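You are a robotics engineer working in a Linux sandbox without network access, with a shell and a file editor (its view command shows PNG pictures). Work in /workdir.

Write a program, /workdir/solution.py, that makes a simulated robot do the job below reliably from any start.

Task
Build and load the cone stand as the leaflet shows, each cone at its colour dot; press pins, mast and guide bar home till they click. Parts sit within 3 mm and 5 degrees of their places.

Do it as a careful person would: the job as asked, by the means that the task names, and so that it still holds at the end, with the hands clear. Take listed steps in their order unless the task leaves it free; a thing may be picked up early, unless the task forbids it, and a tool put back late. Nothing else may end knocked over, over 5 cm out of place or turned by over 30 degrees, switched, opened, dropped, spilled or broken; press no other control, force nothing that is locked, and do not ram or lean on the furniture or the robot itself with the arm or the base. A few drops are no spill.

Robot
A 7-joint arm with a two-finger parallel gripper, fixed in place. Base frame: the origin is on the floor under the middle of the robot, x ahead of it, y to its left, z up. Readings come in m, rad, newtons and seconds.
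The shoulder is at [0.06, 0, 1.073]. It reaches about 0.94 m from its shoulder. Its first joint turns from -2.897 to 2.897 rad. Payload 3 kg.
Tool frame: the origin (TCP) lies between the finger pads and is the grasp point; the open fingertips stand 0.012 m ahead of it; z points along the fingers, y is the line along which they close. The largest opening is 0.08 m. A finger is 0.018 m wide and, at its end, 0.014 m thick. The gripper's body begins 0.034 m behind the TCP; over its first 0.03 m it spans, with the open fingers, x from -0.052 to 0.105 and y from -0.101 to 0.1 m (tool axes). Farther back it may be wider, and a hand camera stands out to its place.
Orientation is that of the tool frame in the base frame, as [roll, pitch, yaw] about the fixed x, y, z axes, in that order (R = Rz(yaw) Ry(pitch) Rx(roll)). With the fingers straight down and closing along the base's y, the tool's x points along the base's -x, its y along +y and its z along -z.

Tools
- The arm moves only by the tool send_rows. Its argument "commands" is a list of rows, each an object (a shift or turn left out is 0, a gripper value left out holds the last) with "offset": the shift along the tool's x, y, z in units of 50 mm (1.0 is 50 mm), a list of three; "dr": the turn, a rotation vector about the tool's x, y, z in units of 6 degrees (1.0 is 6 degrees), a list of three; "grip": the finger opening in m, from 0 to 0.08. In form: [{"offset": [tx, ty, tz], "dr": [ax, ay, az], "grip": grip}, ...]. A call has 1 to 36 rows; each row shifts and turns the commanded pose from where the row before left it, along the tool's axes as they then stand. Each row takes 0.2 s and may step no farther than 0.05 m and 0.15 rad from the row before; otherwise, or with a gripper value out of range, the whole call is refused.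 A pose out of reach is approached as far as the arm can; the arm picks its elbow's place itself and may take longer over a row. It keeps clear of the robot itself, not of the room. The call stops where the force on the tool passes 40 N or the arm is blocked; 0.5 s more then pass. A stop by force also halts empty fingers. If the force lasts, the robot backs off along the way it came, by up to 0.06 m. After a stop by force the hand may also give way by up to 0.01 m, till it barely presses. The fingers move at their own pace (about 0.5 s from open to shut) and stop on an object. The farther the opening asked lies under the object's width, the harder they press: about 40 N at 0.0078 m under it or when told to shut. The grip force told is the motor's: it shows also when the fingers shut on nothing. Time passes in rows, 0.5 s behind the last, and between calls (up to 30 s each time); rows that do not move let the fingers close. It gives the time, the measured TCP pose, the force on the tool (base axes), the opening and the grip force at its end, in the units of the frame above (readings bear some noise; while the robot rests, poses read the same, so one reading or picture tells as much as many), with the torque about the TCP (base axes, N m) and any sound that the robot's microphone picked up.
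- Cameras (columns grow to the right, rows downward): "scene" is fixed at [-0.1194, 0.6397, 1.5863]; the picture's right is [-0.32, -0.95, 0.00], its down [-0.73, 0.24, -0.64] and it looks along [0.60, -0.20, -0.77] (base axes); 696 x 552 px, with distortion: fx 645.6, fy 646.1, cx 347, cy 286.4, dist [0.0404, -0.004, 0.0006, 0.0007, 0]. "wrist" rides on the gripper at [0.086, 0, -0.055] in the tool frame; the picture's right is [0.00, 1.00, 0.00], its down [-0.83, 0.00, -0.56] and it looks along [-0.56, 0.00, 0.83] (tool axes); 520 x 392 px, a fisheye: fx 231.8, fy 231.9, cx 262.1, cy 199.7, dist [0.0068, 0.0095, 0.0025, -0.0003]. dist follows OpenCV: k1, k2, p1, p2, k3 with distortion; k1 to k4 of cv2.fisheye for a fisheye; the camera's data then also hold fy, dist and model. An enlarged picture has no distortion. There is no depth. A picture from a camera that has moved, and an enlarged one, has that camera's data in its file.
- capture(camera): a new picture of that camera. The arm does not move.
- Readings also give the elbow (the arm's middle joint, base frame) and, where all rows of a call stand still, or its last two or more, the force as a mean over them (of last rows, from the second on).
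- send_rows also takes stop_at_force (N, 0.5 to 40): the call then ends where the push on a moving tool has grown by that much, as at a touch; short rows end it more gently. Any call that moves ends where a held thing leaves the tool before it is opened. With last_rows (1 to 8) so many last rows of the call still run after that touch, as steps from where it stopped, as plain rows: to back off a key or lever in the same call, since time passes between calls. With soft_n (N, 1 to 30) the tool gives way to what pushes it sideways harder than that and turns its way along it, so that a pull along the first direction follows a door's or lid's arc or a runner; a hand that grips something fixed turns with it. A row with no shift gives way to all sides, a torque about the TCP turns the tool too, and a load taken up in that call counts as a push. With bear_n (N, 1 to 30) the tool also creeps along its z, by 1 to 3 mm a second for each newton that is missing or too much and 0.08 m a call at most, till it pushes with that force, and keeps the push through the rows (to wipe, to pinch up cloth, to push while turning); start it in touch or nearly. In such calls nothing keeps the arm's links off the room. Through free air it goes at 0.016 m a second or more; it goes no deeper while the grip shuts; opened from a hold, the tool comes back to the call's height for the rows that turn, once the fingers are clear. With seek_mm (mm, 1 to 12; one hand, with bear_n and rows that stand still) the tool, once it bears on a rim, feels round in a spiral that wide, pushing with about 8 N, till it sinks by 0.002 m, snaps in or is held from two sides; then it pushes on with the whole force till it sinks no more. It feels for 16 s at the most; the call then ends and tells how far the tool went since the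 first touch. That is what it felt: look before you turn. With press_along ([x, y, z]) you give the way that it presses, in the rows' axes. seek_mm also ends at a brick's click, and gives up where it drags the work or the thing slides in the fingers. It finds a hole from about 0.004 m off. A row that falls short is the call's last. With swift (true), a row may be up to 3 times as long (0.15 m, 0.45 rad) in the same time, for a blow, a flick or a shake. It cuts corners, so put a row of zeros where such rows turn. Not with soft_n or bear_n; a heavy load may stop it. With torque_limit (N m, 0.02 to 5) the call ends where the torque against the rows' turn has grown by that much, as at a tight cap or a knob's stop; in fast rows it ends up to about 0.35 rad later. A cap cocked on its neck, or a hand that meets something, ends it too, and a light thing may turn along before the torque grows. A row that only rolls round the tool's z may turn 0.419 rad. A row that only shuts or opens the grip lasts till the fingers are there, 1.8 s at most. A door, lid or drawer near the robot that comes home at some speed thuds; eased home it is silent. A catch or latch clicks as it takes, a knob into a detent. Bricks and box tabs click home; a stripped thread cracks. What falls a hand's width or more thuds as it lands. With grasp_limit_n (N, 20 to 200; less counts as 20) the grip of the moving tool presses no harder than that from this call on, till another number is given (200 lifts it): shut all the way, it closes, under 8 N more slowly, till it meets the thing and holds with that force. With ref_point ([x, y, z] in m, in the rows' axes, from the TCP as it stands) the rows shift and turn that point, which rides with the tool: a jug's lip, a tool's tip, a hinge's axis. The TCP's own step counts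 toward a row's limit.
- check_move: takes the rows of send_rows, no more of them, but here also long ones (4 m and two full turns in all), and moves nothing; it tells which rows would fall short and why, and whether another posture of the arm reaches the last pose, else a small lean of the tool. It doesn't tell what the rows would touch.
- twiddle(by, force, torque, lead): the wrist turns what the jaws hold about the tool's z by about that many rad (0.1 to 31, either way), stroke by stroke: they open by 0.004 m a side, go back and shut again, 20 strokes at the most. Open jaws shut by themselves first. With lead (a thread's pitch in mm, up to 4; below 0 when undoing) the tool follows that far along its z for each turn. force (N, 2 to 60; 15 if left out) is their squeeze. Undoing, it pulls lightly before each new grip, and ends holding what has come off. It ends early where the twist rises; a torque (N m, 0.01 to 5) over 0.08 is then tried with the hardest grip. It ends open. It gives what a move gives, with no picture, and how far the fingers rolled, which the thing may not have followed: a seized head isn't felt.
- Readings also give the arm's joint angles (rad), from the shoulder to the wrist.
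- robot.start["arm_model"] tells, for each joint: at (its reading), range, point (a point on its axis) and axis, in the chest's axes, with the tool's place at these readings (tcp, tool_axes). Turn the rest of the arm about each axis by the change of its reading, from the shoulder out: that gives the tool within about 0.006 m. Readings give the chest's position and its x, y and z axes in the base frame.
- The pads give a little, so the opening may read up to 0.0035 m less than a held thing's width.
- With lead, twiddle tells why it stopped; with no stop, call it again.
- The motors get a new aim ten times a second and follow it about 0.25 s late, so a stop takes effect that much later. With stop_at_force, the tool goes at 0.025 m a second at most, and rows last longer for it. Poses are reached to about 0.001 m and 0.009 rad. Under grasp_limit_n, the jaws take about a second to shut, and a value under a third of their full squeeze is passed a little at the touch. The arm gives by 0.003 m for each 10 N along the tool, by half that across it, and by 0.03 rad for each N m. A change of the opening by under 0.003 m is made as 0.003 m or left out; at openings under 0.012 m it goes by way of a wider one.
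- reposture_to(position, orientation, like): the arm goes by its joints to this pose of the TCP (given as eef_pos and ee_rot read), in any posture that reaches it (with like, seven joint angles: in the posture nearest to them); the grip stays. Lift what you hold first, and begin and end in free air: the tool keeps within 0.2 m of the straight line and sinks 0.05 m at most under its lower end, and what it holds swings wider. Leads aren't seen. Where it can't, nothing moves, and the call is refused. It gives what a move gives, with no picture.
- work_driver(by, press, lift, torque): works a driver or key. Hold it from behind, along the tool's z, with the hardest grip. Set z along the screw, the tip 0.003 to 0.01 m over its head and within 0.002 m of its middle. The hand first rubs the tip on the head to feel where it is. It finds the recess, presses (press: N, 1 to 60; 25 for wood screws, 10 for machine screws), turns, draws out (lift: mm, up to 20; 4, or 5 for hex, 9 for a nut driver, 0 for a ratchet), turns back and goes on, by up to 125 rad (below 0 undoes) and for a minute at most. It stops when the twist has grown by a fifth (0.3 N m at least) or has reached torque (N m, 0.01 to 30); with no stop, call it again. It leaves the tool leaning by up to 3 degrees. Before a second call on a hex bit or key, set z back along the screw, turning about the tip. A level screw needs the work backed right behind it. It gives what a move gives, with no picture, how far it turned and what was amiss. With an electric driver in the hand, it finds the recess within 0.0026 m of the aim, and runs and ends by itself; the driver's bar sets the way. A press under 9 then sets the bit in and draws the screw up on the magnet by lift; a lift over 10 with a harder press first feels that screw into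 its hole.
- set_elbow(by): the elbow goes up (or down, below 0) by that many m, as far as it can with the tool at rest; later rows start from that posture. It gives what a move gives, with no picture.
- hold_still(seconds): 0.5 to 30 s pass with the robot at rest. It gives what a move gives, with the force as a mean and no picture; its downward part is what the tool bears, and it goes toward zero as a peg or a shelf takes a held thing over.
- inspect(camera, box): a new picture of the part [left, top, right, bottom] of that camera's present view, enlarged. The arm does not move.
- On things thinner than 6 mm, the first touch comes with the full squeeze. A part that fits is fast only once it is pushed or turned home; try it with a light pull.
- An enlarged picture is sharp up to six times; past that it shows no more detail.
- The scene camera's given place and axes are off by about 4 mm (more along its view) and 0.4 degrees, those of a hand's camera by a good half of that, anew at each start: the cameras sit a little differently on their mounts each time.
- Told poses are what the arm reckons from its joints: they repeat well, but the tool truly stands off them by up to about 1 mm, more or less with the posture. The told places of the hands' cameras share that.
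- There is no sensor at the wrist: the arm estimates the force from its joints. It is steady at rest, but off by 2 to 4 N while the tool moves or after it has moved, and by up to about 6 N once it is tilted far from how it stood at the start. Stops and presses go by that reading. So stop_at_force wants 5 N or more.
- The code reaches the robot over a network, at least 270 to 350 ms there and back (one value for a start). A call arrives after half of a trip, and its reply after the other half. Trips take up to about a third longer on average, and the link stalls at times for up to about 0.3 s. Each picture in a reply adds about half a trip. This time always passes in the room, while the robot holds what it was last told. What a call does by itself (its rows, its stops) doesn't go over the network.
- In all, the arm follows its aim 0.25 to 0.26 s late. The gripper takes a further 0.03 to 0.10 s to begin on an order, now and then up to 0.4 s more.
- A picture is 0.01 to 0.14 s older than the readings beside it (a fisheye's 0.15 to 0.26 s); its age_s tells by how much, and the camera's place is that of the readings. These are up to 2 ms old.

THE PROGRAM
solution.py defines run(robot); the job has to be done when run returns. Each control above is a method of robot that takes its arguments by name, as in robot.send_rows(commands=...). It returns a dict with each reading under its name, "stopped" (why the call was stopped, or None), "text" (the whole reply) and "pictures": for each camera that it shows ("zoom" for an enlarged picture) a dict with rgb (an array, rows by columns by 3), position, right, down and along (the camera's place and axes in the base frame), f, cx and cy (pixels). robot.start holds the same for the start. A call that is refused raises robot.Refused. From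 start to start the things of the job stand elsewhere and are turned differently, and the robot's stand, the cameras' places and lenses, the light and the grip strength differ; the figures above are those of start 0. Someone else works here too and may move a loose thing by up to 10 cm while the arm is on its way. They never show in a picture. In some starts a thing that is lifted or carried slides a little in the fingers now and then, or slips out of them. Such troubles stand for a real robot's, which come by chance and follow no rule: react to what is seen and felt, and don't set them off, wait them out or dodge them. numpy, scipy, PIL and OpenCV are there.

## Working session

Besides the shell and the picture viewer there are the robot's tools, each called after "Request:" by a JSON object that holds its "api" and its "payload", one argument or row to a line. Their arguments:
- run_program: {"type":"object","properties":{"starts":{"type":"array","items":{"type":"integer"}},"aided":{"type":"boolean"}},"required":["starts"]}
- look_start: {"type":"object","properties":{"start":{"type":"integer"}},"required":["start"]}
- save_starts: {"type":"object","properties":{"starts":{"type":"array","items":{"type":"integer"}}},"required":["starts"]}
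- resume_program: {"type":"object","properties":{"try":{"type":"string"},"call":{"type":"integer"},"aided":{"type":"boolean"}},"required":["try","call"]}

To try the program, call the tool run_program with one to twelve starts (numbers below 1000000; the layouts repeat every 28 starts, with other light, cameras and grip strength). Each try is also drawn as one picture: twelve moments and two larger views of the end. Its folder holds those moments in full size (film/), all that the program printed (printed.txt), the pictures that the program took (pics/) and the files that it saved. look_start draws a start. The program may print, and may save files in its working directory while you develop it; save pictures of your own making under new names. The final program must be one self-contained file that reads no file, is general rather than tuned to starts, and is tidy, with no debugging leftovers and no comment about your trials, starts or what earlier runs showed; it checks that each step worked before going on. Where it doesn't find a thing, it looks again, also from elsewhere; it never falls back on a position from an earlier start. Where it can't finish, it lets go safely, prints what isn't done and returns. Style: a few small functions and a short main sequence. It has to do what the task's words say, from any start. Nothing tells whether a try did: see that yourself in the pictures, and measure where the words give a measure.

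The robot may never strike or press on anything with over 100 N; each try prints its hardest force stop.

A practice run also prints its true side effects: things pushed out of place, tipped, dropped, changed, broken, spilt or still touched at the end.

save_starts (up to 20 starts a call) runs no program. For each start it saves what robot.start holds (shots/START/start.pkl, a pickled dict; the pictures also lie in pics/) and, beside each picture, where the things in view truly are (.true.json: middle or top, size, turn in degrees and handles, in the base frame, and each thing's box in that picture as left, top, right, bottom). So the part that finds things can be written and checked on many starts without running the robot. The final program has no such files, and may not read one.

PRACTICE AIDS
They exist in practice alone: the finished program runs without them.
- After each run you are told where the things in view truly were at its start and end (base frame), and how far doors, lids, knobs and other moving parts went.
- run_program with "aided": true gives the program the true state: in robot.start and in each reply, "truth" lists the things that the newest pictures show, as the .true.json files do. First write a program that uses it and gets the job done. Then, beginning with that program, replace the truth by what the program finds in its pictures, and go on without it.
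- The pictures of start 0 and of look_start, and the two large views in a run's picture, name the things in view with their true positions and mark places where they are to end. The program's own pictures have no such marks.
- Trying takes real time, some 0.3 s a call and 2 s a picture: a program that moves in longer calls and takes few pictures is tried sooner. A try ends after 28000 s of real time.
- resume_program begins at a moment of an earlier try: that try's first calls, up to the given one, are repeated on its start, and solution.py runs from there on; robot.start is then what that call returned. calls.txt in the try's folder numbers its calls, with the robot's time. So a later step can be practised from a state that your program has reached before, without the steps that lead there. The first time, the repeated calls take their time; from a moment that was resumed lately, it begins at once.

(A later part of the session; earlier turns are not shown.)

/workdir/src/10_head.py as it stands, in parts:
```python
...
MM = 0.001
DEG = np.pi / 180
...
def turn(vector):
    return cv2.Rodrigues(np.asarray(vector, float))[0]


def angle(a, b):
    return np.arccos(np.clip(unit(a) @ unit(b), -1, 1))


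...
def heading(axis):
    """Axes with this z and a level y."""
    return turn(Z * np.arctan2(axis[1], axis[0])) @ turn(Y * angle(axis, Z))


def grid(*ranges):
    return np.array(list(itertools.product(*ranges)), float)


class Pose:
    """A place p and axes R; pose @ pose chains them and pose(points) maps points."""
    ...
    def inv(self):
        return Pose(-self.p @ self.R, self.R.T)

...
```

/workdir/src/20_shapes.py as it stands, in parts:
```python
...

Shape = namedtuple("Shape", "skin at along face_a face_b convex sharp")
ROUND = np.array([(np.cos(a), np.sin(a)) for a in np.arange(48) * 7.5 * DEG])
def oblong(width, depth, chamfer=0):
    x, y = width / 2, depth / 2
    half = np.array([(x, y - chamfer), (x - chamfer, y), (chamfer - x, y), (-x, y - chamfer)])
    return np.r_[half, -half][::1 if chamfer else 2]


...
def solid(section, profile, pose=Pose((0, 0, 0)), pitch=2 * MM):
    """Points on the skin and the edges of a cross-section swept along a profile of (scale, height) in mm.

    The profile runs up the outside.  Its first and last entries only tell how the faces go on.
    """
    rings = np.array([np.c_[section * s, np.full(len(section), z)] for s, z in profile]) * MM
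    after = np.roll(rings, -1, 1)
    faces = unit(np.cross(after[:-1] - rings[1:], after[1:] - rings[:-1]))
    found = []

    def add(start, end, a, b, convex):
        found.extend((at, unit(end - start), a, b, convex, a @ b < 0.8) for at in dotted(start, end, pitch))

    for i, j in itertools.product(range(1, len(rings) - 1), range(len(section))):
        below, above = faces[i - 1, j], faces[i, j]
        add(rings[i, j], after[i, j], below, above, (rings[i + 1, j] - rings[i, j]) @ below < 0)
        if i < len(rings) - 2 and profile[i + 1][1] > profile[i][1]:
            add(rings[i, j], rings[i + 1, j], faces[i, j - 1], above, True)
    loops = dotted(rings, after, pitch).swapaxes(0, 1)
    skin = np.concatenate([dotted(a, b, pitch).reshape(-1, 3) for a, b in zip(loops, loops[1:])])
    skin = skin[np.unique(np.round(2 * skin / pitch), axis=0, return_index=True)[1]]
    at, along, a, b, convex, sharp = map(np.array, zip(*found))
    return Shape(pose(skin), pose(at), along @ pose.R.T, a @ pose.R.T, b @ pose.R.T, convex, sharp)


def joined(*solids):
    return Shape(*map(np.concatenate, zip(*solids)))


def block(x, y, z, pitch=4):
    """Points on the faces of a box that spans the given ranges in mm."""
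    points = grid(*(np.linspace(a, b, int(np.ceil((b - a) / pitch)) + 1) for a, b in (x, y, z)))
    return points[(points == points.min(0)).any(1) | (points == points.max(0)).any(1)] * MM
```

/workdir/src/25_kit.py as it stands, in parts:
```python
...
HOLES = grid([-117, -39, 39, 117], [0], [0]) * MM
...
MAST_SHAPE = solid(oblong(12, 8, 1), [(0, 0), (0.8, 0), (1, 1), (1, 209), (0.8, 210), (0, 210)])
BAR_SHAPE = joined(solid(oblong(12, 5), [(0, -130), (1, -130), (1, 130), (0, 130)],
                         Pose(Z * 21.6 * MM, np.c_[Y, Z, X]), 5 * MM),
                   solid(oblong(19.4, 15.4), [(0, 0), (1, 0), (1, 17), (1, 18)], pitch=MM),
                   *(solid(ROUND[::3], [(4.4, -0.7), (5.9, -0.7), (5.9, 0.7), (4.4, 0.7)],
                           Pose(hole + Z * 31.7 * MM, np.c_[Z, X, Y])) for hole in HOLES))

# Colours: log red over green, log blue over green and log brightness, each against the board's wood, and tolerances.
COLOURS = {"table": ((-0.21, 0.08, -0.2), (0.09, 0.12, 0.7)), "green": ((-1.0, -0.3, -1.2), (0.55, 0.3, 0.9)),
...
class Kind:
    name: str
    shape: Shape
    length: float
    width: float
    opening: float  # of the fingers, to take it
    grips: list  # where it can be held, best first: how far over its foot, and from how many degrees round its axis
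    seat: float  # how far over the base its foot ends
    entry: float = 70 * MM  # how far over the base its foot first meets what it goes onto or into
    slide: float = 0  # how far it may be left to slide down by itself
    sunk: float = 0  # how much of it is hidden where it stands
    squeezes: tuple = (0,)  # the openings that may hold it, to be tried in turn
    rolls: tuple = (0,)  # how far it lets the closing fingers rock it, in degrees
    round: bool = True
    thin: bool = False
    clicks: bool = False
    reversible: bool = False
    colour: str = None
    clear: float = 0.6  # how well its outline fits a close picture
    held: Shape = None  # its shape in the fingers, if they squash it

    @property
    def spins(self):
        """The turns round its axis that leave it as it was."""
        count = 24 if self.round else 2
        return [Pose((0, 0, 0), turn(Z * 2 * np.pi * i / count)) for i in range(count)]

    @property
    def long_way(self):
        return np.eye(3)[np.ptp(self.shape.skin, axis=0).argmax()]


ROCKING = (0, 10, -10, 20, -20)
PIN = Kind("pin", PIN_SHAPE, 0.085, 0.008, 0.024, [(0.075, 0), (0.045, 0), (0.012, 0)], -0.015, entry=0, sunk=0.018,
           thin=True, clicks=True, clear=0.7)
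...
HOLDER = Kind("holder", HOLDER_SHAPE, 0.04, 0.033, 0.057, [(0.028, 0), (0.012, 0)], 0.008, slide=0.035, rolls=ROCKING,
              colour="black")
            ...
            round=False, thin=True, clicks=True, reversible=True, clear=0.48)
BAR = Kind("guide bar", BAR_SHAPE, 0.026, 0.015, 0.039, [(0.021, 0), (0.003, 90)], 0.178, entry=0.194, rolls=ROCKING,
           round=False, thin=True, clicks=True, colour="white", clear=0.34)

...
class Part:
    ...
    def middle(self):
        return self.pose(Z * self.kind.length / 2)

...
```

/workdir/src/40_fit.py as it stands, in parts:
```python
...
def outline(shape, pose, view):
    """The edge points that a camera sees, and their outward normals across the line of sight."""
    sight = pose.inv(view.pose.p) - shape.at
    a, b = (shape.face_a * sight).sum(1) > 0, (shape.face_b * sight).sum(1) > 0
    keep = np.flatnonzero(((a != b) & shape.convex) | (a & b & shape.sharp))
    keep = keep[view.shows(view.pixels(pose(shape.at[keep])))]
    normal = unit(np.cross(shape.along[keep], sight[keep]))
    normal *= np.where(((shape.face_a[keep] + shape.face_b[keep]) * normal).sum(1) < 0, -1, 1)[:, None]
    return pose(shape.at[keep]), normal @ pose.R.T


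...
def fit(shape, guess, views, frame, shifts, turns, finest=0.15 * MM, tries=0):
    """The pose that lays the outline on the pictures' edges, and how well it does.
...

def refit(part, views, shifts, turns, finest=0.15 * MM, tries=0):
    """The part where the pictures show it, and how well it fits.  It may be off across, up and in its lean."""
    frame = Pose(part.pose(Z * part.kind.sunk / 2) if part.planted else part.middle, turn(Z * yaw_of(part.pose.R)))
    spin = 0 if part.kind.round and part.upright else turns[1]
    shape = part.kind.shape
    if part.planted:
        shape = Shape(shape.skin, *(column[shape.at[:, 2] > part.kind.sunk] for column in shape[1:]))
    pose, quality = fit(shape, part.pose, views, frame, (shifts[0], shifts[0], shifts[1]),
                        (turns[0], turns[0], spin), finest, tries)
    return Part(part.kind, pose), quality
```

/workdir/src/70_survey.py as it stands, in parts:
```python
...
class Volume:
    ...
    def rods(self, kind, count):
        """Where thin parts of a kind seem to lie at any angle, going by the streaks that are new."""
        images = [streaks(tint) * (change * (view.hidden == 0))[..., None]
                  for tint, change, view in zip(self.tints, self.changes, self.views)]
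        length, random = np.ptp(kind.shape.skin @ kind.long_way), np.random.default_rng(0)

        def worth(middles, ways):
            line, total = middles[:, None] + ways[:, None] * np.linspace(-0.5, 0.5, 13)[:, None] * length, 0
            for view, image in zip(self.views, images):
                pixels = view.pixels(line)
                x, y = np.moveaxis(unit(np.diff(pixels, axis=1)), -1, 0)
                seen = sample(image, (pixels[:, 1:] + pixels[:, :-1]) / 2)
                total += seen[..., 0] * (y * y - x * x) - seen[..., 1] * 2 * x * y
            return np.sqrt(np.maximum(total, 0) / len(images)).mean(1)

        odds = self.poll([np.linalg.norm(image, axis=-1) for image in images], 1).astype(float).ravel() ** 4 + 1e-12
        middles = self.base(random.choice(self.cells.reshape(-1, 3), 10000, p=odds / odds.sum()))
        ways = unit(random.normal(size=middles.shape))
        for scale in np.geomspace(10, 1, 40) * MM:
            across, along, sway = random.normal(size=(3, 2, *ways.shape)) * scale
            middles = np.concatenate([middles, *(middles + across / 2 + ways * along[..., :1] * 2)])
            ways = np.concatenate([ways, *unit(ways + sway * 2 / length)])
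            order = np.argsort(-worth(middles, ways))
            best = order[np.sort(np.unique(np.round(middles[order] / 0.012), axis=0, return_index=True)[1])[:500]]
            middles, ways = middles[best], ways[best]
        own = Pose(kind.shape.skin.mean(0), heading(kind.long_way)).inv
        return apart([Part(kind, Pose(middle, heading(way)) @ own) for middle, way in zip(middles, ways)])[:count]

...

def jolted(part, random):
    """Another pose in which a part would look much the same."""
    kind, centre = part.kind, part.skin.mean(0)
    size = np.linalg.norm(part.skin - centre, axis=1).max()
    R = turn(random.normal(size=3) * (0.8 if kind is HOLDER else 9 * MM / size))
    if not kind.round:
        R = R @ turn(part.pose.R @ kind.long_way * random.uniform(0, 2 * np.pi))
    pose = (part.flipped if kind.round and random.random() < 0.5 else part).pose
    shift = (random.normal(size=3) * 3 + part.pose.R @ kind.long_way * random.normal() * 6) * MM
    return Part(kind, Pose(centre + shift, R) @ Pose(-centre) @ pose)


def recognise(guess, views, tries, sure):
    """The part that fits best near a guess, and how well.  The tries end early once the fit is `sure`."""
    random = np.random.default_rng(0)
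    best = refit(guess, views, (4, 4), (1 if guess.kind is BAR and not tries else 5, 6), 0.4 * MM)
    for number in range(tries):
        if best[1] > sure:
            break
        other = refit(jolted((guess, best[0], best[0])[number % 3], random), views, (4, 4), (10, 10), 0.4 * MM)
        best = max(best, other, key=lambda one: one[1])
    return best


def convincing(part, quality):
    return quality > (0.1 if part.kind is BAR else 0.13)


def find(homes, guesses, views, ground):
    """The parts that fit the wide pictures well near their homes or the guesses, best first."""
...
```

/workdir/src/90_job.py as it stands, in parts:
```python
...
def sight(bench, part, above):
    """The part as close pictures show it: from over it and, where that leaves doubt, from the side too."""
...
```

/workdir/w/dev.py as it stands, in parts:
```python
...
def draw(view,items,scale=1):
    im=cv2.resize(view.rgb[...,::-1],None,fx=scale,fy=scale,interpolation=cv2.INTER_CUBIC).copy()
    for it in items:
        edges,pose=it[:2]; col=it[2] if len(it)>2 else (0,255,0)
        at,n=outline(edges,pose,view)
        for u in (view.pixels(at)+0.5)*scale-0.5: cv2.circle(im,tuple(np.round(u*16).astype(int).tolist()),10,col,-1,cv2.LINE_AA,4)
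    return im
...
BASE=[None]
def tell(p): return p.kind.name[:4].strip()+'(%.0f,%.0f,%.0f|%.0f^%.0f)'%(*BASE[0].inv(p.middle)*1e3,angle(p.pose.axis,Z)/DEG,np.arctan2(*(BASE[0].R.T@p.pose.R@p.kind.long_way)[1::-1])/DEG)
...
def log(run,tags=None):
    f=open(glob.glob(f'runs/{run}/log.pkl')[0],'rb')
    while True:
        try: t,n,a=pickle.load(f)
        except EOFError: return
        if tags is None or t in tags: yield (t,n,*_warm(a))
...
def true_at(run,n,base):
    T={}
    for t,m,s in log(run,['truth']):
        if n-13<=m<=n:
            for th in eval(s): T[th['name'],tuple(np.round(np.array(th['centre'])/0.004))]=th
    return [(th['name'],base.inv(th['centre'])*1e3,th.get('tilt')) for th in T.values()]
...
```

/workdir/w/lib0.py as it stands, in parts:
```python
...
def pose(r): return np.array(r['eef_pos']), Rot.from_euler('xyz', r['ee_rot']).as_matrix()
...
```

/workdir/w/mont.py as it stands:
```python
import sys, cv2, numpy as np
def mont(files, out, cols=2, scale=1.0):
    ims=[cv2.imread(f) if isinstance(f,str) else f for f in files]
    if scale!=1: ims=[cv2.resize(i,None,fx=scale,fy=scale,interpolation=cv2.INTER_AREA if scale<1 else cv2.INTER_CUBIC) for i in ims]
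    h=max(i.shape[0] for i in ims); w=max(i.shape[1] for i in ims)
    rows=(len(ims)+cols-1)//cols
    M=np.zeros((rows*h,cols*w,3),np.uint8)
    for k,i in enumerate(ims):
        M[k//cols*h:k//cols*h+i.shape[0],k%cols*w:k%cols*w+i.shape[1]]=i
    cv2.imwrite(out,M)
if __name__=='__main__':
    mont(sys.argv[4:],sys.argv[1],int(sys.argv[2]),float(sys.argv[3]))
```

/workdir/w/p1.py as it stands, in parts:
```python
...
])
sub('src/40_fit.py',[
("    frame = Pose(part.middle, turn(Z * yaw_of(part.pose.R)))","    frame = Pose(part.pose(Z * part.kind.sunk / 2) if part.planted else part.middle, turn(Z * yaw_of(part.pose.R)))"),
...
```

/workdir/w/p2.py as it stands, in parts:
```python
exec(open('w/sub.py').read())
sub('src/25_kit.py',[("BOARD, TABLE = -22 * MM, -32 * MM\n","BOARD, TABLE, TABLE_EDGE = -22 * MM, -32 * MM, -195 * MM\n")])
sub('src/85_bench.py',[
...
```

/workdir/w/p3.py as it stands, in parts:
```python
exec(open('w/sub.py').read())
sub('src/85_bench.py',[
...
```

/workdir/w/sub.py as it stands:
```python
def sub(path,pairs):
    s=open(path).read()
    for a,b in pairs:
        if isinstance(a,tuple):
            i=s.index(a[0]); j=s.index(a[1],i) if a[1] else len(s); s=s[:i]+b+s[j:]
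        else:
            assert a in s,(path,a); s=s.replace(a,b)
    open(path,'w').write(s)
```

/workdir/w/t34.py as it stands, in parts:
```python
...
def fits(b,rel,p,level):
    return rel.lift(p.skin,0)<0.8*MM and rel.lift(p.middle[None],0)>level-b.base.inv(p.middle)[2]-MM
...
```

```bash
cd /workdir && cat > w/p50.py <<'EOF'
exec(open('w/sub.py').read())
sub('src/20_shapes.py',[
('Shape = namedtuple("Shape", "skin at along face_a face_b convex sharp")','Shape = namedtuple("Shape", "skin bulk at along face_a face_b convex sharp")'),
('    return Shape(pose(skin), pose(at), along @ pose.R.T,','    return Shape(pose(skin), [], pose(at), along @ pose.R.T,'),
('''def joined(*solids):
    return Shape(*map(np.concatenate, zip(*solids)))''','''def joined(*solids, bulk=()):
    """One shape of several.  `bulk` lists boxes inside it, as ranges in mm, that hide the edges behind them."""
    return Shape(*map(np.concatenate, zip(*solids)))._replace(bulk=[np.transpose(box) * MM for box in bulk])'''),
])
sub('src/25_kit.py',[(('BAR_SHAPE = ','# Colours'),'''BAR_SHAPE = joined(solid(oblong(12, 9, 1.8), [(0, -130), (1, -130), (1, 130), (0, 130)],
                         Pose(Z * 20.8 * MM, np.c_[Y, Z, X]), 5 * MM),
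                   solid(oblong(19.3, 15.4), [(0, 0), (1, 0), (1, 16.2), (0, 16.2)], pitch=MM),
                   *(solid(ROUND[::3], np.c_[5 + 0.9 * ROUND[:, 0], 0.9 * ROUND[:, 1]][np.arange(0, 64, 8) % 48],
                           Pose(hole + Z * 30.2 * MM, np.c_[Z, X, Y])) for hole in HOLES),
                   bulk=[((-129, 129), (-5, 5), (17.3, 24.3)), ((-9.3, 9.3), (-7.3, 7.3), (0.4, 16))])

''')])
sub('src/40_fit.py',[
('''    keep = np.flatnonzero(((a != b) & shape.convex) | (a & b & shape.sharp))
''','''    keep = np.flatnonzero(((a != b) & shape.convex) | (a & b & shape.sharp))
    for box in shape.bulk:
        walls = (box[:, None] - shape.at[keep]) / sight[keep]
        keep = keep[np.maximum(walls.min(0).max(1), 0) > walls.max(0).min(1)]
'''),
('shape = Shape(shape.skin, *(column[shape.at[:, 2] > part.kind.sunk] for column in shape[1:]))','shape = edges_of(shape, shape.at[:, 2] > part.kind.sunk)'),
])
sub('src/20_shapes.py',[('def block(','''def edges_of(shape, chosen):
    return Shape(shape.skin, shape.bulk, *(column[chosen] for column in shape[2:]))


def block(''')])
EOF
python3 w/p50.py && cat > w/t50.py <<'EOF'
exec(open('w/dev.py').read())
S=BAR.shape; print(len(S.at),len(S.skin))
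D=[]
for run,n,p,R in pickle.load(open('w/lyingbar.pkl','rb')):
    D.append([[x for x in log(run,['pick']) if x[1]==n][0][2],Pose(p,R)])
for run in ('036_start68','036_start95','036_start114','036_start61'):
    D+=[[x[2],x[4].pose] for x in log(run,['pick']) if x[3].kind is BAR]
piv=Pose(Z*0.021); ims=[]
for d in D:
    p,q=fit(S,d[1],d[0],d[1]@piv,(1.5,1.5,1.5),(3,.4,.4),tries=6); print(round(q,2),round(fit(S,p,d[0],p@piv,(1.5,1.5,1.5),(3,.4,.4),0.4*MM)[1],2),(d[1].inv@p).p*1e3,angle(p.axis,Z)/DEG); d[1]=p
mont([draw(v,[(S,d[1])],1.3) for d in D[:3] for v in (d[0][1],d[0][3])],'w/a.png',3,0.9)
EOF
python3 w/t50.py
```

```text
1356 3918
0.37 0.6 [0.6867 1.1435 0.891 ] 91.5444998422215
0.42 0.65 [0.0428 0.0595 0.7745] 101.24748135615606
0.42 0.6 [ 0.1892 -0.2918  0.7915] 1.3469225472835893
0.44 0.62 [-0.3236  0.1668  0.7658] 0.09730882772197612
0.39 0.58 [0.5679 0.3126 0.6419] 0.35891694745682495
0.41 0.6 [0.1303 0.166  0.6643] 0.5882734352297948
0.4 0.6 [ 0.5124 -0.2332  0.8018] 0.46582155710975726
0.38 0.58 [0.2083 0.1162 0.6557] 0.27325693093705417
0.33 0.56 [ 0.3764 -0.119   0.5366] 0.146824790460177
0.34 0.58 [-0.1459 -0.0006  0.6088] 0.29220305192342294
```

View /workdir/w/a.png

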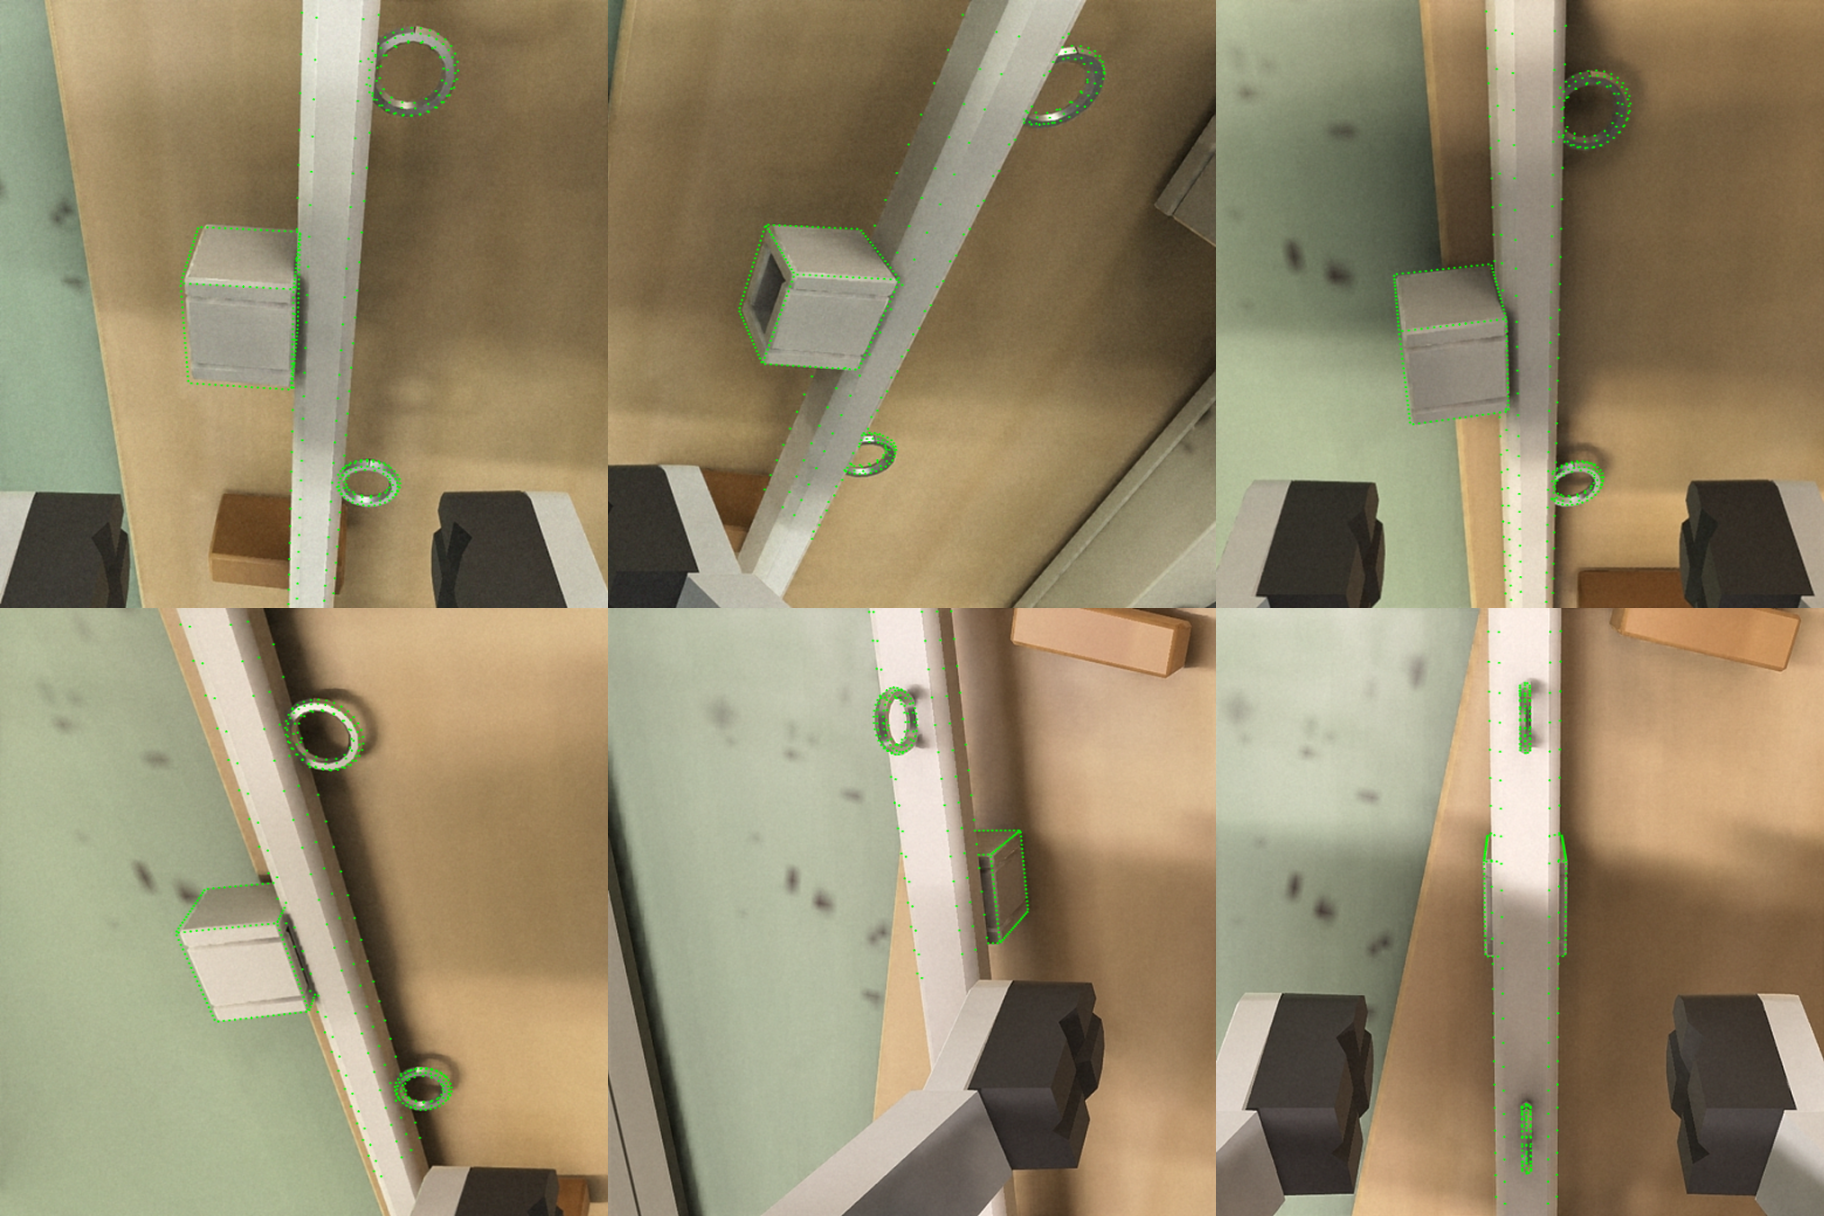

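```bash
cd /workdir && cat > w/p51.py <<'EOF'
exec(open('w/sub.py').read())
sub('src/25_kit.py',[(('BAR_SHAPE = ','# Colours'),'''BAR_SHAPE = joined(solid(oblong(12, 9, 1.8), [(0, -130), (1, -130), (1, 130), (0, 130)],
                         Pose(Z * 20.8 * MM, np.c_[Y, Z, X]), 4 * MM),
                   solid(oblong(19.3, 15.4), [(0, 0), (1, 0), (1, 16.2), (0, 16.2)], pitch=MM),
                   *(solid(ROUND[::4], ROUND[np.arange(0, 56, 4) % 48] * 0.9 + (5, 0),
                           Pose(hole + Z * 30.2 * MM, np.c_[Z, X, Y])) for hole in HOLES),
                   bulk=[((-129, 129), (-5, 5), (17.3, 24.3)), ((-9.3, 9.3), (-7.3, 7.3), (0.4, 16))])

''')])
EOF
python3 w/p51.py && python3 w/t50.py && cat > w/t51.py <<'EOF'
exec(open('w/dev.py').read())
for run in ('037_start113','037_start118','037_start119'):
    base=next(log(run,['survey']))[3]; BASE[0]=base
    for t,n,G,C in log(run,['close']):
        if any(g.kind is BAR for g in G): print(run,n,[tell(g) for g in G],[x for x in true_at(run,n,base) if 'bar' in x[0]][:1])
EOF
python3 w/t51.py
```

```text
2152 4728
0.38 0.59 [1.0563 1.8046 1.1042] 90.36279221922713
0.46 0.66 [0.0141 0.0781 0.7785] 101.27904219891269
0.46 0.62 [ 0.2629 -0.3583  0.8089] 1.2831489225988235
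0.47 0.64 [-0.3403  0.1716  0.7949] 0.11041924543071793
0.41 0.6 [0.5658 0.2894 0.6825] 0.437463167547802
0.44 0.61 [0.1607 0.1402 0.6968] 0.5688067979224413
0.42 0.62 [ 0.5305 -0.2468  0.8181] 0.4472989026119471
0.41 0.6 [0.1172 0.1188 0.7043] 0.31768136632792826
0.35 0.57 [ 0.4572 -0.1256  0.5175] 0.13802856834707058
0.37 0.59 [ 0.0109 -0.112   0.7767] 0.36622886815664873
037_start113 261 ['guid(-18,157,-9|0^5)', 'guid(240,-90,-9|0^0)', 'guid(-21,188,-20|2^-169)'] []
037_start113 535 ['guid(-22,179,-16|166^8)', 'guid(-20,188,-18|1^11)'] []
037_start113 567 ['guid(-23,182,-13|158^10)', 'guid(-22,191,-22|2^-169)'] []
037_start113 613 ['guid(-21,189,-19|2^10)'] []
037_start118 474 ['guid(-29,135,-9|0^-0)', 'guid(240,-90,-9|0^-0)', 'guid(-25,125,-1|0^180)', 'guid(-56,125,-2|3^-2)'] []
037_start118 540 ['guid(-39,131,-10|27^180)', 'guid(240,-90,-9|0^-0)', 'guid(-36,125,-0|0^180)', 'guid(-93,-187,-30|3^-0)', 'guid(-34,-187,-30|2^0)'] []
037_start118 885 ['guid(-30,132,-7|37^180)', 'guid(-33,126,-2|0^-0)', 'guid(-20,-42,5|2^-1)', 'guid(-75,127,-4|11^-5)'] []
037_start118 925 ['guid(-29,129,-7|29^179)', 'guid(-32,127,-3|2^-1)', 'guid(-76,126,-1|12^-6)'] []
037_start118 959 ['guid(-24,128,-1|29^178)', 'guid(-31,126,-2|1^-0)'] []
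037_start118 993 ['guid(-30,128,-7|21^-0)', 'guid(-32,123,7|8^177)'] []
037_start119 267 ['guid(-30,135,-9|0^0)', 'guid(240,-90,-9|0^0)', 'guid(590,446,55|13^-143)', 'guid(566,425,63|14^-140)'] []
037_start119 326 ['guid(-31,135,-9|0^0)', 'guid(240,-90,-9|0^0)', 'guid(485,84,19|15^-165)', 'guid(447,73,28|16^15)'] []
037_start119 391 ['guid(-31,134,-9|0^0)', 'guid(240,-90,-9|0^0)', 'guid(-33,161,-20|0^-1)', 'guid(-0,165,-27|8^5)', 'guid(-69,166,-27|6^176)'] []
037_start119 564 ['guid(-18,164,-29|25^-0)', 'guid(-35,161,-20|0^180)', 'guid(-4,160,-20|0^179)'] []
037_start119 617 ['guid(-34,160,-17|17^-180)', 'guid(6,160,-17|17^-180)', 'guid(1,160,-19|1^179)', 'guid(32,164,-24|1^-179)'] []
037_start119 663 ['guid(1,160,-22|19^179)', 'guid(1,158,-17|1^-0)', 'guid(28,167,-29|3^-178)', 'guid(-38,163,-26|4^177)'] []
037_start119 709 ['guid(-43,161,-22|24^178)', 'guid(-0,160,-20|2^178)', 'guid(30,162,-22|4^-176)', 'guid(-36,165,-28|4^177)'] []
037_start119 749 ['guid(-49,160,-17|127^177)', 'guid(1,158,-17|0^179)', 'guid(35,161,-21|0^-180)'] []
```

```bash
cd /workdir && cat > w/t52.py <<'EOF'
exec(open('w/dev.py').read())
for run in ('036_start68','036_start95','036_start114','036_start61','036_start69','036_start85','037_start112','037_start115'):
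    base=next(log(run,['survey']))[3]; BASE[0]=base
    for t,n,vs,a,b in log(run,['pick','check','hand']):
        if a.kind is not BAR: continue
        if t=='hand':
            pose,q=fit(BAR.shape,a.pose,vs,a.pose@Pose(Z*0.021),(0.1,0.5,3),(0.3,2.5,0.5),tries=12); p=Part(BAR,pose)
            print(run,t,n,'q %.2f'%q,(a.pose.inv@p.pose).p*1e3,(a.pose.inv@b.pose).p*1e3,Rotation.from_matrix((a.pose.inv@p.pose).R).as_rotvec()/DEG)
        else:
            p,q=refit(a,vs,(3,0.7) if t=='pick' else (2,1),(2,2),tries=6)
            print(run,t,n,'q %.2f'%q,base.inv(p.pose.p)*1e3,base.inv(b.pose.p)*1e3,base.inv.R@p.pose.axis/DEG)
EOF
python3 - <<'EOF'
import subprocess,re
o=subprocess.run(['python3','w/t52.py'],capture_output=True,text=True,cwd='/workdir')
print(re.sub(r'(\.\d)\d+',r'\1',re.sub(r'q 0\.',r'q ',o.stdout)),o.stderr[-500:])
EOF
```

```text
036_start68 pick 213 q 46 [ -9.4 152.0 -21.7 ] [ -9.7 152.3 -22.5] [ 1.3  0.0 57.2]
036_start68 hand 220 q 51 [ 0.3  0.1 -0.1] [ 0.6     0.1 -0.5] [-0.1 -0.5  -0.0]
036_start68 check 226 q 41 [239.5  -89.1 -22.4] [240.7 -89.3 -22.5] [-0.7 -0.3 57.2]
036_start68 pick 311 q 47 [239.4 -89.0 -22.2] [239.7 -89.2 -23.0] [-0.1  0.0 57.2]
036_start68 hand 317 q 48 [ 0.0 -0.4  0.8] [-0.1 -0.2   0.6] [-0.7  0.4  0.0  ]
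036_start68 check 328 q 44 [  0.9  57.4 178.3] [  0.9  57.4  177.8] [-0.2 -0.1 57.2]
036_start95 pick 213 q 41 [-30.0  133.4 -20.4] [-30.6 133.0 -21.1 ] [ 0.0  0.1 57.2]
036_start95 hand 220 q 50 [-0.0  0.2  0.5] [-0.3 -0.3  0.0] [1.7 0.0 0.0]
036_start95 check 226 q 40 [238.1 -90.6 -22.4] [237.9 -90.7 -23.0] [ 0.2 -0.9 57.2]
036_start95 pick 310 q 43 [239.0 -90.9 -22.6] [238.8 -90.9  -23.3] [ 0.0  -0.3 57.2]
036_start95 hand 316 q 46 [-0.1 -0.0  0.9] [-0.1 -0.1   0.9] [-0.1 -0.0 -0.1]
036_start95 check 328 q 41 [  0.4  57.6 177.7] [  0.2  57.7 177.9] [-0.0 -0.0 57.2]
036_start114 pick 541 q 42 [-29.2 133.1 -19.4] [-29.9 133.4 -20.1] [ 0.0 -0.3 57.2]
036_start114 hand 548 q 54 [0.0 0.0 0.1] [-0.8 -0.0  0.5] [ 0.1  0.0 -0.0]
036_start114 check 554 q 37 [238.2 -89.5 -22.2] [237.5 -89.6 -22.6] [ 0.2 -1.2 57.2]
036_start114 pick 635 q 41 [239.1 -90.0 -22.4] [239.0 -90.0 -23.1] [-0.0   -0.1 57.2]
036_start114 hand 641 q 44 [-0.2  -0.1  0.4] [-0.0 -0.1   0.6] [-0.1   0.3  0.0 ]
036_start114 check 654 q 41 [  0.5  57.6 177.9] [  0.1  57.6 178.1] [-0.3 -0.2 57.2]
036_start61 pick 223 q 36 [-29.8 133.7 -20.3 ] [-30.3 133.8 -20.9] [ 0.0 -0.0  57.2]
036_start61 hand 229 q 50 [0.0 0.2 0.9] [-0.4  0.0  0.6] [0.6 0.1 0.3 ]
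036_start61 check 235 q 32 [207.2  90.9  -22.6 ] [206.2  91.3 -22.9] [ 0.1  0.5  57.2 ]
036_start61 pick 390 q 37 [208.4  91.0 -23.1] [208.4  91.1 -23.9] [ 0.0  0.4 57.2]
036_start61 hand 396 q 37 [ 0.2 -0.0  1.6] [-0.2 -0.1  0.8] [ 0.3 -0.6 -0.0]
036_start61 check 409 q 36 [  0.7  58.6  177.6] [  0.4  58.5 178.0] [-0.1  -0.4 57.2]
036_start69 pick 360 q 45 [-29.4 133.2 -19.8] [-29.4 133.6 -20.7] [-0.0 -0.5 57.2]
036_start69 hand 367 q 46 [0.2 0.5 1.1] [0.1 0.2 0.3] [-0.7 -0.0 -0.0]
036_start69 check 373 q 46 [239.7   -89.0 -22.4] [238.4 -88.9 -22.6] [ 0.2 -0.2 57.2]
036_start69 pick 515 q 48 [240.4 -88.7  -22.3] [240.2 -88.8 -23.0] [-0.0 -0.5 57.2]
036_start69 hand 521 q 57 [ 0.0 -0.0  0.7] [ 0.1 -0.0  0.9 ] [-0.2  0.1  0.2]
036_start69 check 531 q 46 [ -0.2  58.1 178.2] [ -0.9  58.2 178.5 ] [ 0.1  0.1 57.2]
036_start85 pick 285 q 40 [-18.9 157.1 -22.0] [-19.3 157.0 -22.7] [ 1.2 -0.2 57.2]
036_start85 hand 291 q 46 [ 0.2 -0.2  0.9] [ 0.5  0.3 -0.8] [-1.8 -0.2 -0.0]
036_start85 check 297 q 33 [238.8 -90.5 -22.2] [237.5 -91.0 -22.7] [-0.1 -1.3 57.2]
036_start85 pick 387 q 38 [238.8 -90.9 -22.0] [238.6  -91.1 -22.7] [-0.0 -0.5 57.2]
036_start85 hand 393 q 46 [-0.1 -0.0    0.6] [ 0.1 -0.0  0.4] [ 0.0  0.5 -0.0]
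036_start85 check 406 q 35 [  0.3  58.0 177.7] [  0.4  57.8 177.4] [-0.2  0.0  57.2]
037_start112 pick 223 q 42 [-31.0  133.7 -20.3] [-31.5 133.7  -20.7] [ 0.0 -0.5 57.2 ]
037_start112 hand 230 q 52 [0.0 0.0 0.0] [-0.3 -0.1 -0.9] [-0.2  0.1 -0.1]
037_start112 check 236 q 36 [238.3 -89.8 -22.3] [237.2 -90.1 -22.7] [ 0.0 -0.9 57.2]
037_start112 pick 386 q 42 [238.7 -89.8 -22.2] [238.9 -90.0 -22.9] [-0.1 -0.6 57.2]
037_start112 hand 392 q 47 [-0.0 -0.0  0.6] [-0.0 -0.0  0.5] [ 0.2 -0.2  0.1]
037_start112 check 403 q 39 [ -0.4  57.7 177.9] [ -0.6  57.7 178.3] [-0.2 -0.2 57.2]
037_start115 pick 217 q 38 [-29.9 134.3 -20.3] [-28.7 134.4 -20.9] [-0.1 -0.1 57.2]
037_start115 pick 264 q 38 [-28.6  135.0 -20.0] [-28.9 135.2 -20.7] [-0.0 -0.1 57.2]
037_start115 pick 317 q 37 [-26.7 132.6  -19.5] [-27.1 132.9 -20.3 ] [-0.0 -0.1 57.2]
037_start115 pick 364 q 38 [-26.9 132.4 -20.3] [-27.4 132.7 -21.0] [ 0.0 -0.2  57.2]
037_start115 pick 411 q 37 [-25.8  133.6 -20.0] [-26.0 133.8 -20.8] [-0.0 -0.0 57.2]
037_start115 hand 418 q 45 [-0.0   0.2  0.4] [-0.1 -0.0   0.0] [ 1.3 -0.2  0.0]
037_start115 check 424 q 31 [239.6 -89.8 -21.9] [239.2 -89.5 -22.0  ] [ 0.2 -0.2 57.2]
037_start115 pick 509 q 35 [239.3 -89.8 -21.8] [239.7 -90.1 -22.5] [-0.1 -0.2 57.2]
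037_start115 hand 515 q 40 [ 0.1 -0.1  0.0] [ 0.2  -0.1  0.1] [-0.2 -0.0 -0.1]
037_start115 check 528 q 32 [ -0.0  58.4 177.5 ] [  0.6  58.5 177.5] [ 0.0 -0.3 57.2]
 
```

```bash
cd /workdir && cat > w/p52.py <<'EOF'
exec(open('w/sub.py').read())
sub('src/25_kit.py',[
('BAR = Kind("guide bar", BAR_SHAPE, 0.026,','BAR = Kind("guide bar", BAR_SHAPE, 0.0416,'),
('colour="white", clear=0.34)','colour="white", clear=0.42)'),
('    length: float\n','    length: float  # twice the height of its middle\n'),
('''    @property
    def core(self):
        """Points on a line through the part, the long way."""
        skin, way = self.skin, self.pose.R @ self.kind.long_way
        return skin.mean(0) + np.outer(np.linspace(-0.45, 0.45, 31), way) * np.ptp(skin @ way)
''','''    @property
    def along(self):
        return self.pose.R @ self.kind.long_way

    @property
    def core(self):
        """Points on a line through the part, the long way."""
        return self.middle + np.outer(np.linspace(-0.45, 0.45, 31), self.along) * np.ptp(self.skin @ self.along)

    def moved(self, shift, spin):
        """The part shifted, and turned about its middle."""
        return Part(self.kind, Pose(self.middle + shift, turn(spin)) @ Pose(-self.middle) @ self.pose)
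''')])
sub('src/40_fit.py',[(('def refit(',None),'''def refit(part, views, shifts, turns, finest=0.15 * MM, tries=0):
    """The part where the pictures show it, and how well it fits.  It may be off across and up, in lean and in yaw."""
    kind, shape = part.kind, part.kind.shape
    frame = Pose(part.middle, turn(Z * np.arctan2(part.along[1], part.along[0])))
    if part.planted:
        frame.p, shape = part.pose(Z * kind.sunk / 2), edges_of(shape, shape.at[:, 2] > kind.sunk)
    turns = (turns[0] * (4 if kind is BAR else 1), turns[0], 0 if kind.round and part.upright else turns[1])
    pose, quality = fit(shape, part.pose, views, frame, (shifts[0], *shifts), turns, finest, tries)
    return Part(kind, pose), quality


def fittest(fits):
    return max(fits, key=lambda one: one[1])


''')])
sub('src/70_survey.py',[
('own = Pose(kind.shape.skin.mean(0), heading(kind.long_way)).inv','own = Pose(Z * kind.length / 2, heading(kind.long_way)).inv'),
(('def jolted(','def convincing('),'''def jolted(part, random):
    """Another pose in which a part would look much the same."""
    size = np.linalg.norm(part.skin - part.middle, axis=1).max()
    if not part.kind.round:
        part = part.moved(0, part.along * random.uniform(0, 2 * np.pi))
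    elif random.random() < 0.5:
        part = part.flipped
    return part.moved((random.normal(size=3) * 3 + part.along * random.normal() * 6) * MM,
                      random.normal(size=3) * (0.8 if part.kind is HOLDER else 9 * MM / size))


def recognise(guess, views, tries, sure):
    """The part that fits best near a guess, and how well.  The tries end early once the fit is `sure`."""
    random = np.random.default_rng(0)
    best = refit(guess, views, (4, 4), (1 if guess.kind is BAR else 5, 6), 0.4 * MM)
    if guess.kind is BAR and tries and best[1] < sure:
        ways = [best[0].moved(best[0].along * shift * MM, best[0].along * roll * DEG)
                for shift, roll in grid(range(-36, 37, 12), range(0, 360, 30))]
        best = fittest(refit(way, views, (4, 4), (2, 2), 0.4 * MM) for way in ways)
        return refit(best[0], views, (3, 3), (2, 2), 0.4 * MM, 6)
    for number in range(tries):
        if best[1] > sure:
            break
        other = jolted((guess, best[0], best[0])[number % 3], random)
        best = fittest([best, refit(other, views, (4, 4), (10, 10), 0.4 * MM)])
    return best


''')])
EOF
python3 w/p52.py && cat > w/t53.py <<'EOF'
exec(open('w/dev.py').read())
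LY={r:Part(BAR,Pose(p,R)) for r,n,p,R in pickle.load(open('w/lyingbar.pkl','rb'))}
out=[]
for run,calls in eval(sys.argv[1]):
    base=next(log(run,['survey']))[3]; BASE[0]=base
    if run in LY: print('true',tell(LY[run]))
    for t,n,G,C in log(run,['close']):
        if n not in calls: continue
        for i,(g,vs) in enumerate(zip(G,C)):
            if g.kind is not BAR: continue
            t0=time.time(); q0=refit(g,vs,(4,4),(1,6),0.4*MM)[1]
            p,q=recognise(g,vs,30,0.45); print(run,n,tell(g),'%.2f ->'%q0,tell(p),'%.2f'%q,'%.0fs'%(time.time()-t0),flush=True)
EOF
(python3 w/t53.py "[('037_start113',(261,535)),('037_start118',(474,540))]" > w/o1.txt 2>&1 &  python3 w/t53.py "[('037_start119',(267,391,564)),('037_start118',(885,))]" > w/o2.txt 2>&1; wait); cat w/o1.txt w/o2.txt
```

```text
037_start113 261 guid(-18,157,-1|0^5) 0.35 -> guid(-19,177,-0|132^10) 0.42 30s
037_start113 261 guid(240,-90,-1|0^0) 0.01 -> guid(277,-98,-3|178^-8) 0.03 30s
037_start113 261 guid(-21,189,-12|2^-169) 0.33 -> guid(-8,178,0|144^-171) 0.42 32s
037_start113 535 guid(-23,181,-23|166^8) 0.35 -> guid(-24,186,-19|113^10) 0.58 30s
037_start113 535 guid(-20,188,-10|1^11) 0.25 -> guid(-24,186,-19|113^10) 0.58 31s
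true guid(-30,127,3|93^180)
037_start118 474 guid(-29,135,-1|0^-0) 0.33 -> guid(-31,125,2|89^-0) 0.64 30s
037_start118 474 guid(240,-90,-1|0^-0) 0.02 -> guid(217,-80,0|36^-15) 0.04 30s
037_start118 474 guid(-25,125,7|0^180) 0.36 -> guid(-30,125,2|89^180) 0.65 30s
037_start118 474 guid(-56,125,6|3^-2) 0.32 -> guid(-30,125,2|89^-0) 0.65 29s
037_start118 540 guid(-39,128,-3|27^180) 0.35 -> guid(-30,126,1|90^180) 0.64 30s
037_start118 540 guid(240,-90,-1|0^-0) 0.02 -> guid(218,-81,1|31^-14) 0.04 29s
037_start118 540 guid(-36,125,7|0^180) 0.35 -> guid(-30,126,1|89^180) 0.64 29s
037_start118 540 guid(-92,-187,-23|3^-0) 0.13 -> guid(-56,-190,-34|174^0) 0.26 30s
037_start118 540 guid(-34,-187,-22|2^0) 0.17 -> guid(-27,-190,-34|172^0) 0.26 31s
true guid(-32,160,-14|102^-0)
037_start119 267 guid(-30,135,-1|0^0) 0.63 -> guid(-31,135,-0|1^0) 0.63 1s
037_start119 267 guid(240,-90,-1|0^0) 0.01 -> guid(205,-77,3|168^-11) 0.03 30s
037_start119 267 guid(592,447,63|13^-143) 0.14 -> guid(575,435,67|119^-145) 0.32 21s
037_start119 267 guid(567,426,71|14^-140) 0.16 -> guid(586,446,63|119^-145) 0.32 19s
037_start119 391 guid(-31,134,-1|0^0) 0.36 -> guid(-32,160,-16|99^-1) 0.69 28s
037_start119 391 guid(240,-90,-1|0^0) 0.01 -> guid(253,-92,2|87^-6) 0.02 29s
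037_start119 391 guid(-33,161,-12|0^-1) 0.38 -> guid(-32,160,-16|99^-0) 0.69 30s
037_start119 391 guid(1,165,-20|8^5) 0.28 -> guid(-32,159,-16|99^-0) 0.70 29s
037_start119 391 guid(-70,166,-19|6^176) 0.28 -> guid(-32,160,-16|100^180) 0.71 29s
037_start119 564 guid(-19,160,-22|25^-0) 0.29 -> guid(-32,160,-16|100^-0) 0.60 30s
037_start119 564 guid(-35,161,-12|0^180) 0.34 -> guid(-32,159,-16|100^180) 0.60 29s
037_start119 564 guid(-4,160,-12|0^179) 0.28 -> guid(-32,160,-16|100^180) 0.60 31s
true guid(-30,127,3|93^180)
037_start118 885 guid(-30,127,-1|37^180) 0.31 -> guid(-30,125,2|89^180) 0.51 29s
037_start118 885 guid(-33,126,6|0^-0) 0.28 -> guid(-30,125,2|89^-0) 0.50 29s
037_start118 885 guid(-21,-42,12|2^-1) 0.25 -> guid(8,-47,-2|173^-0) 0.32 30s
037_start118 885 guid(-76,127,4|11^-5) 0.20 -> guid(-30,125,2|89^-0) 0.51 28s
```

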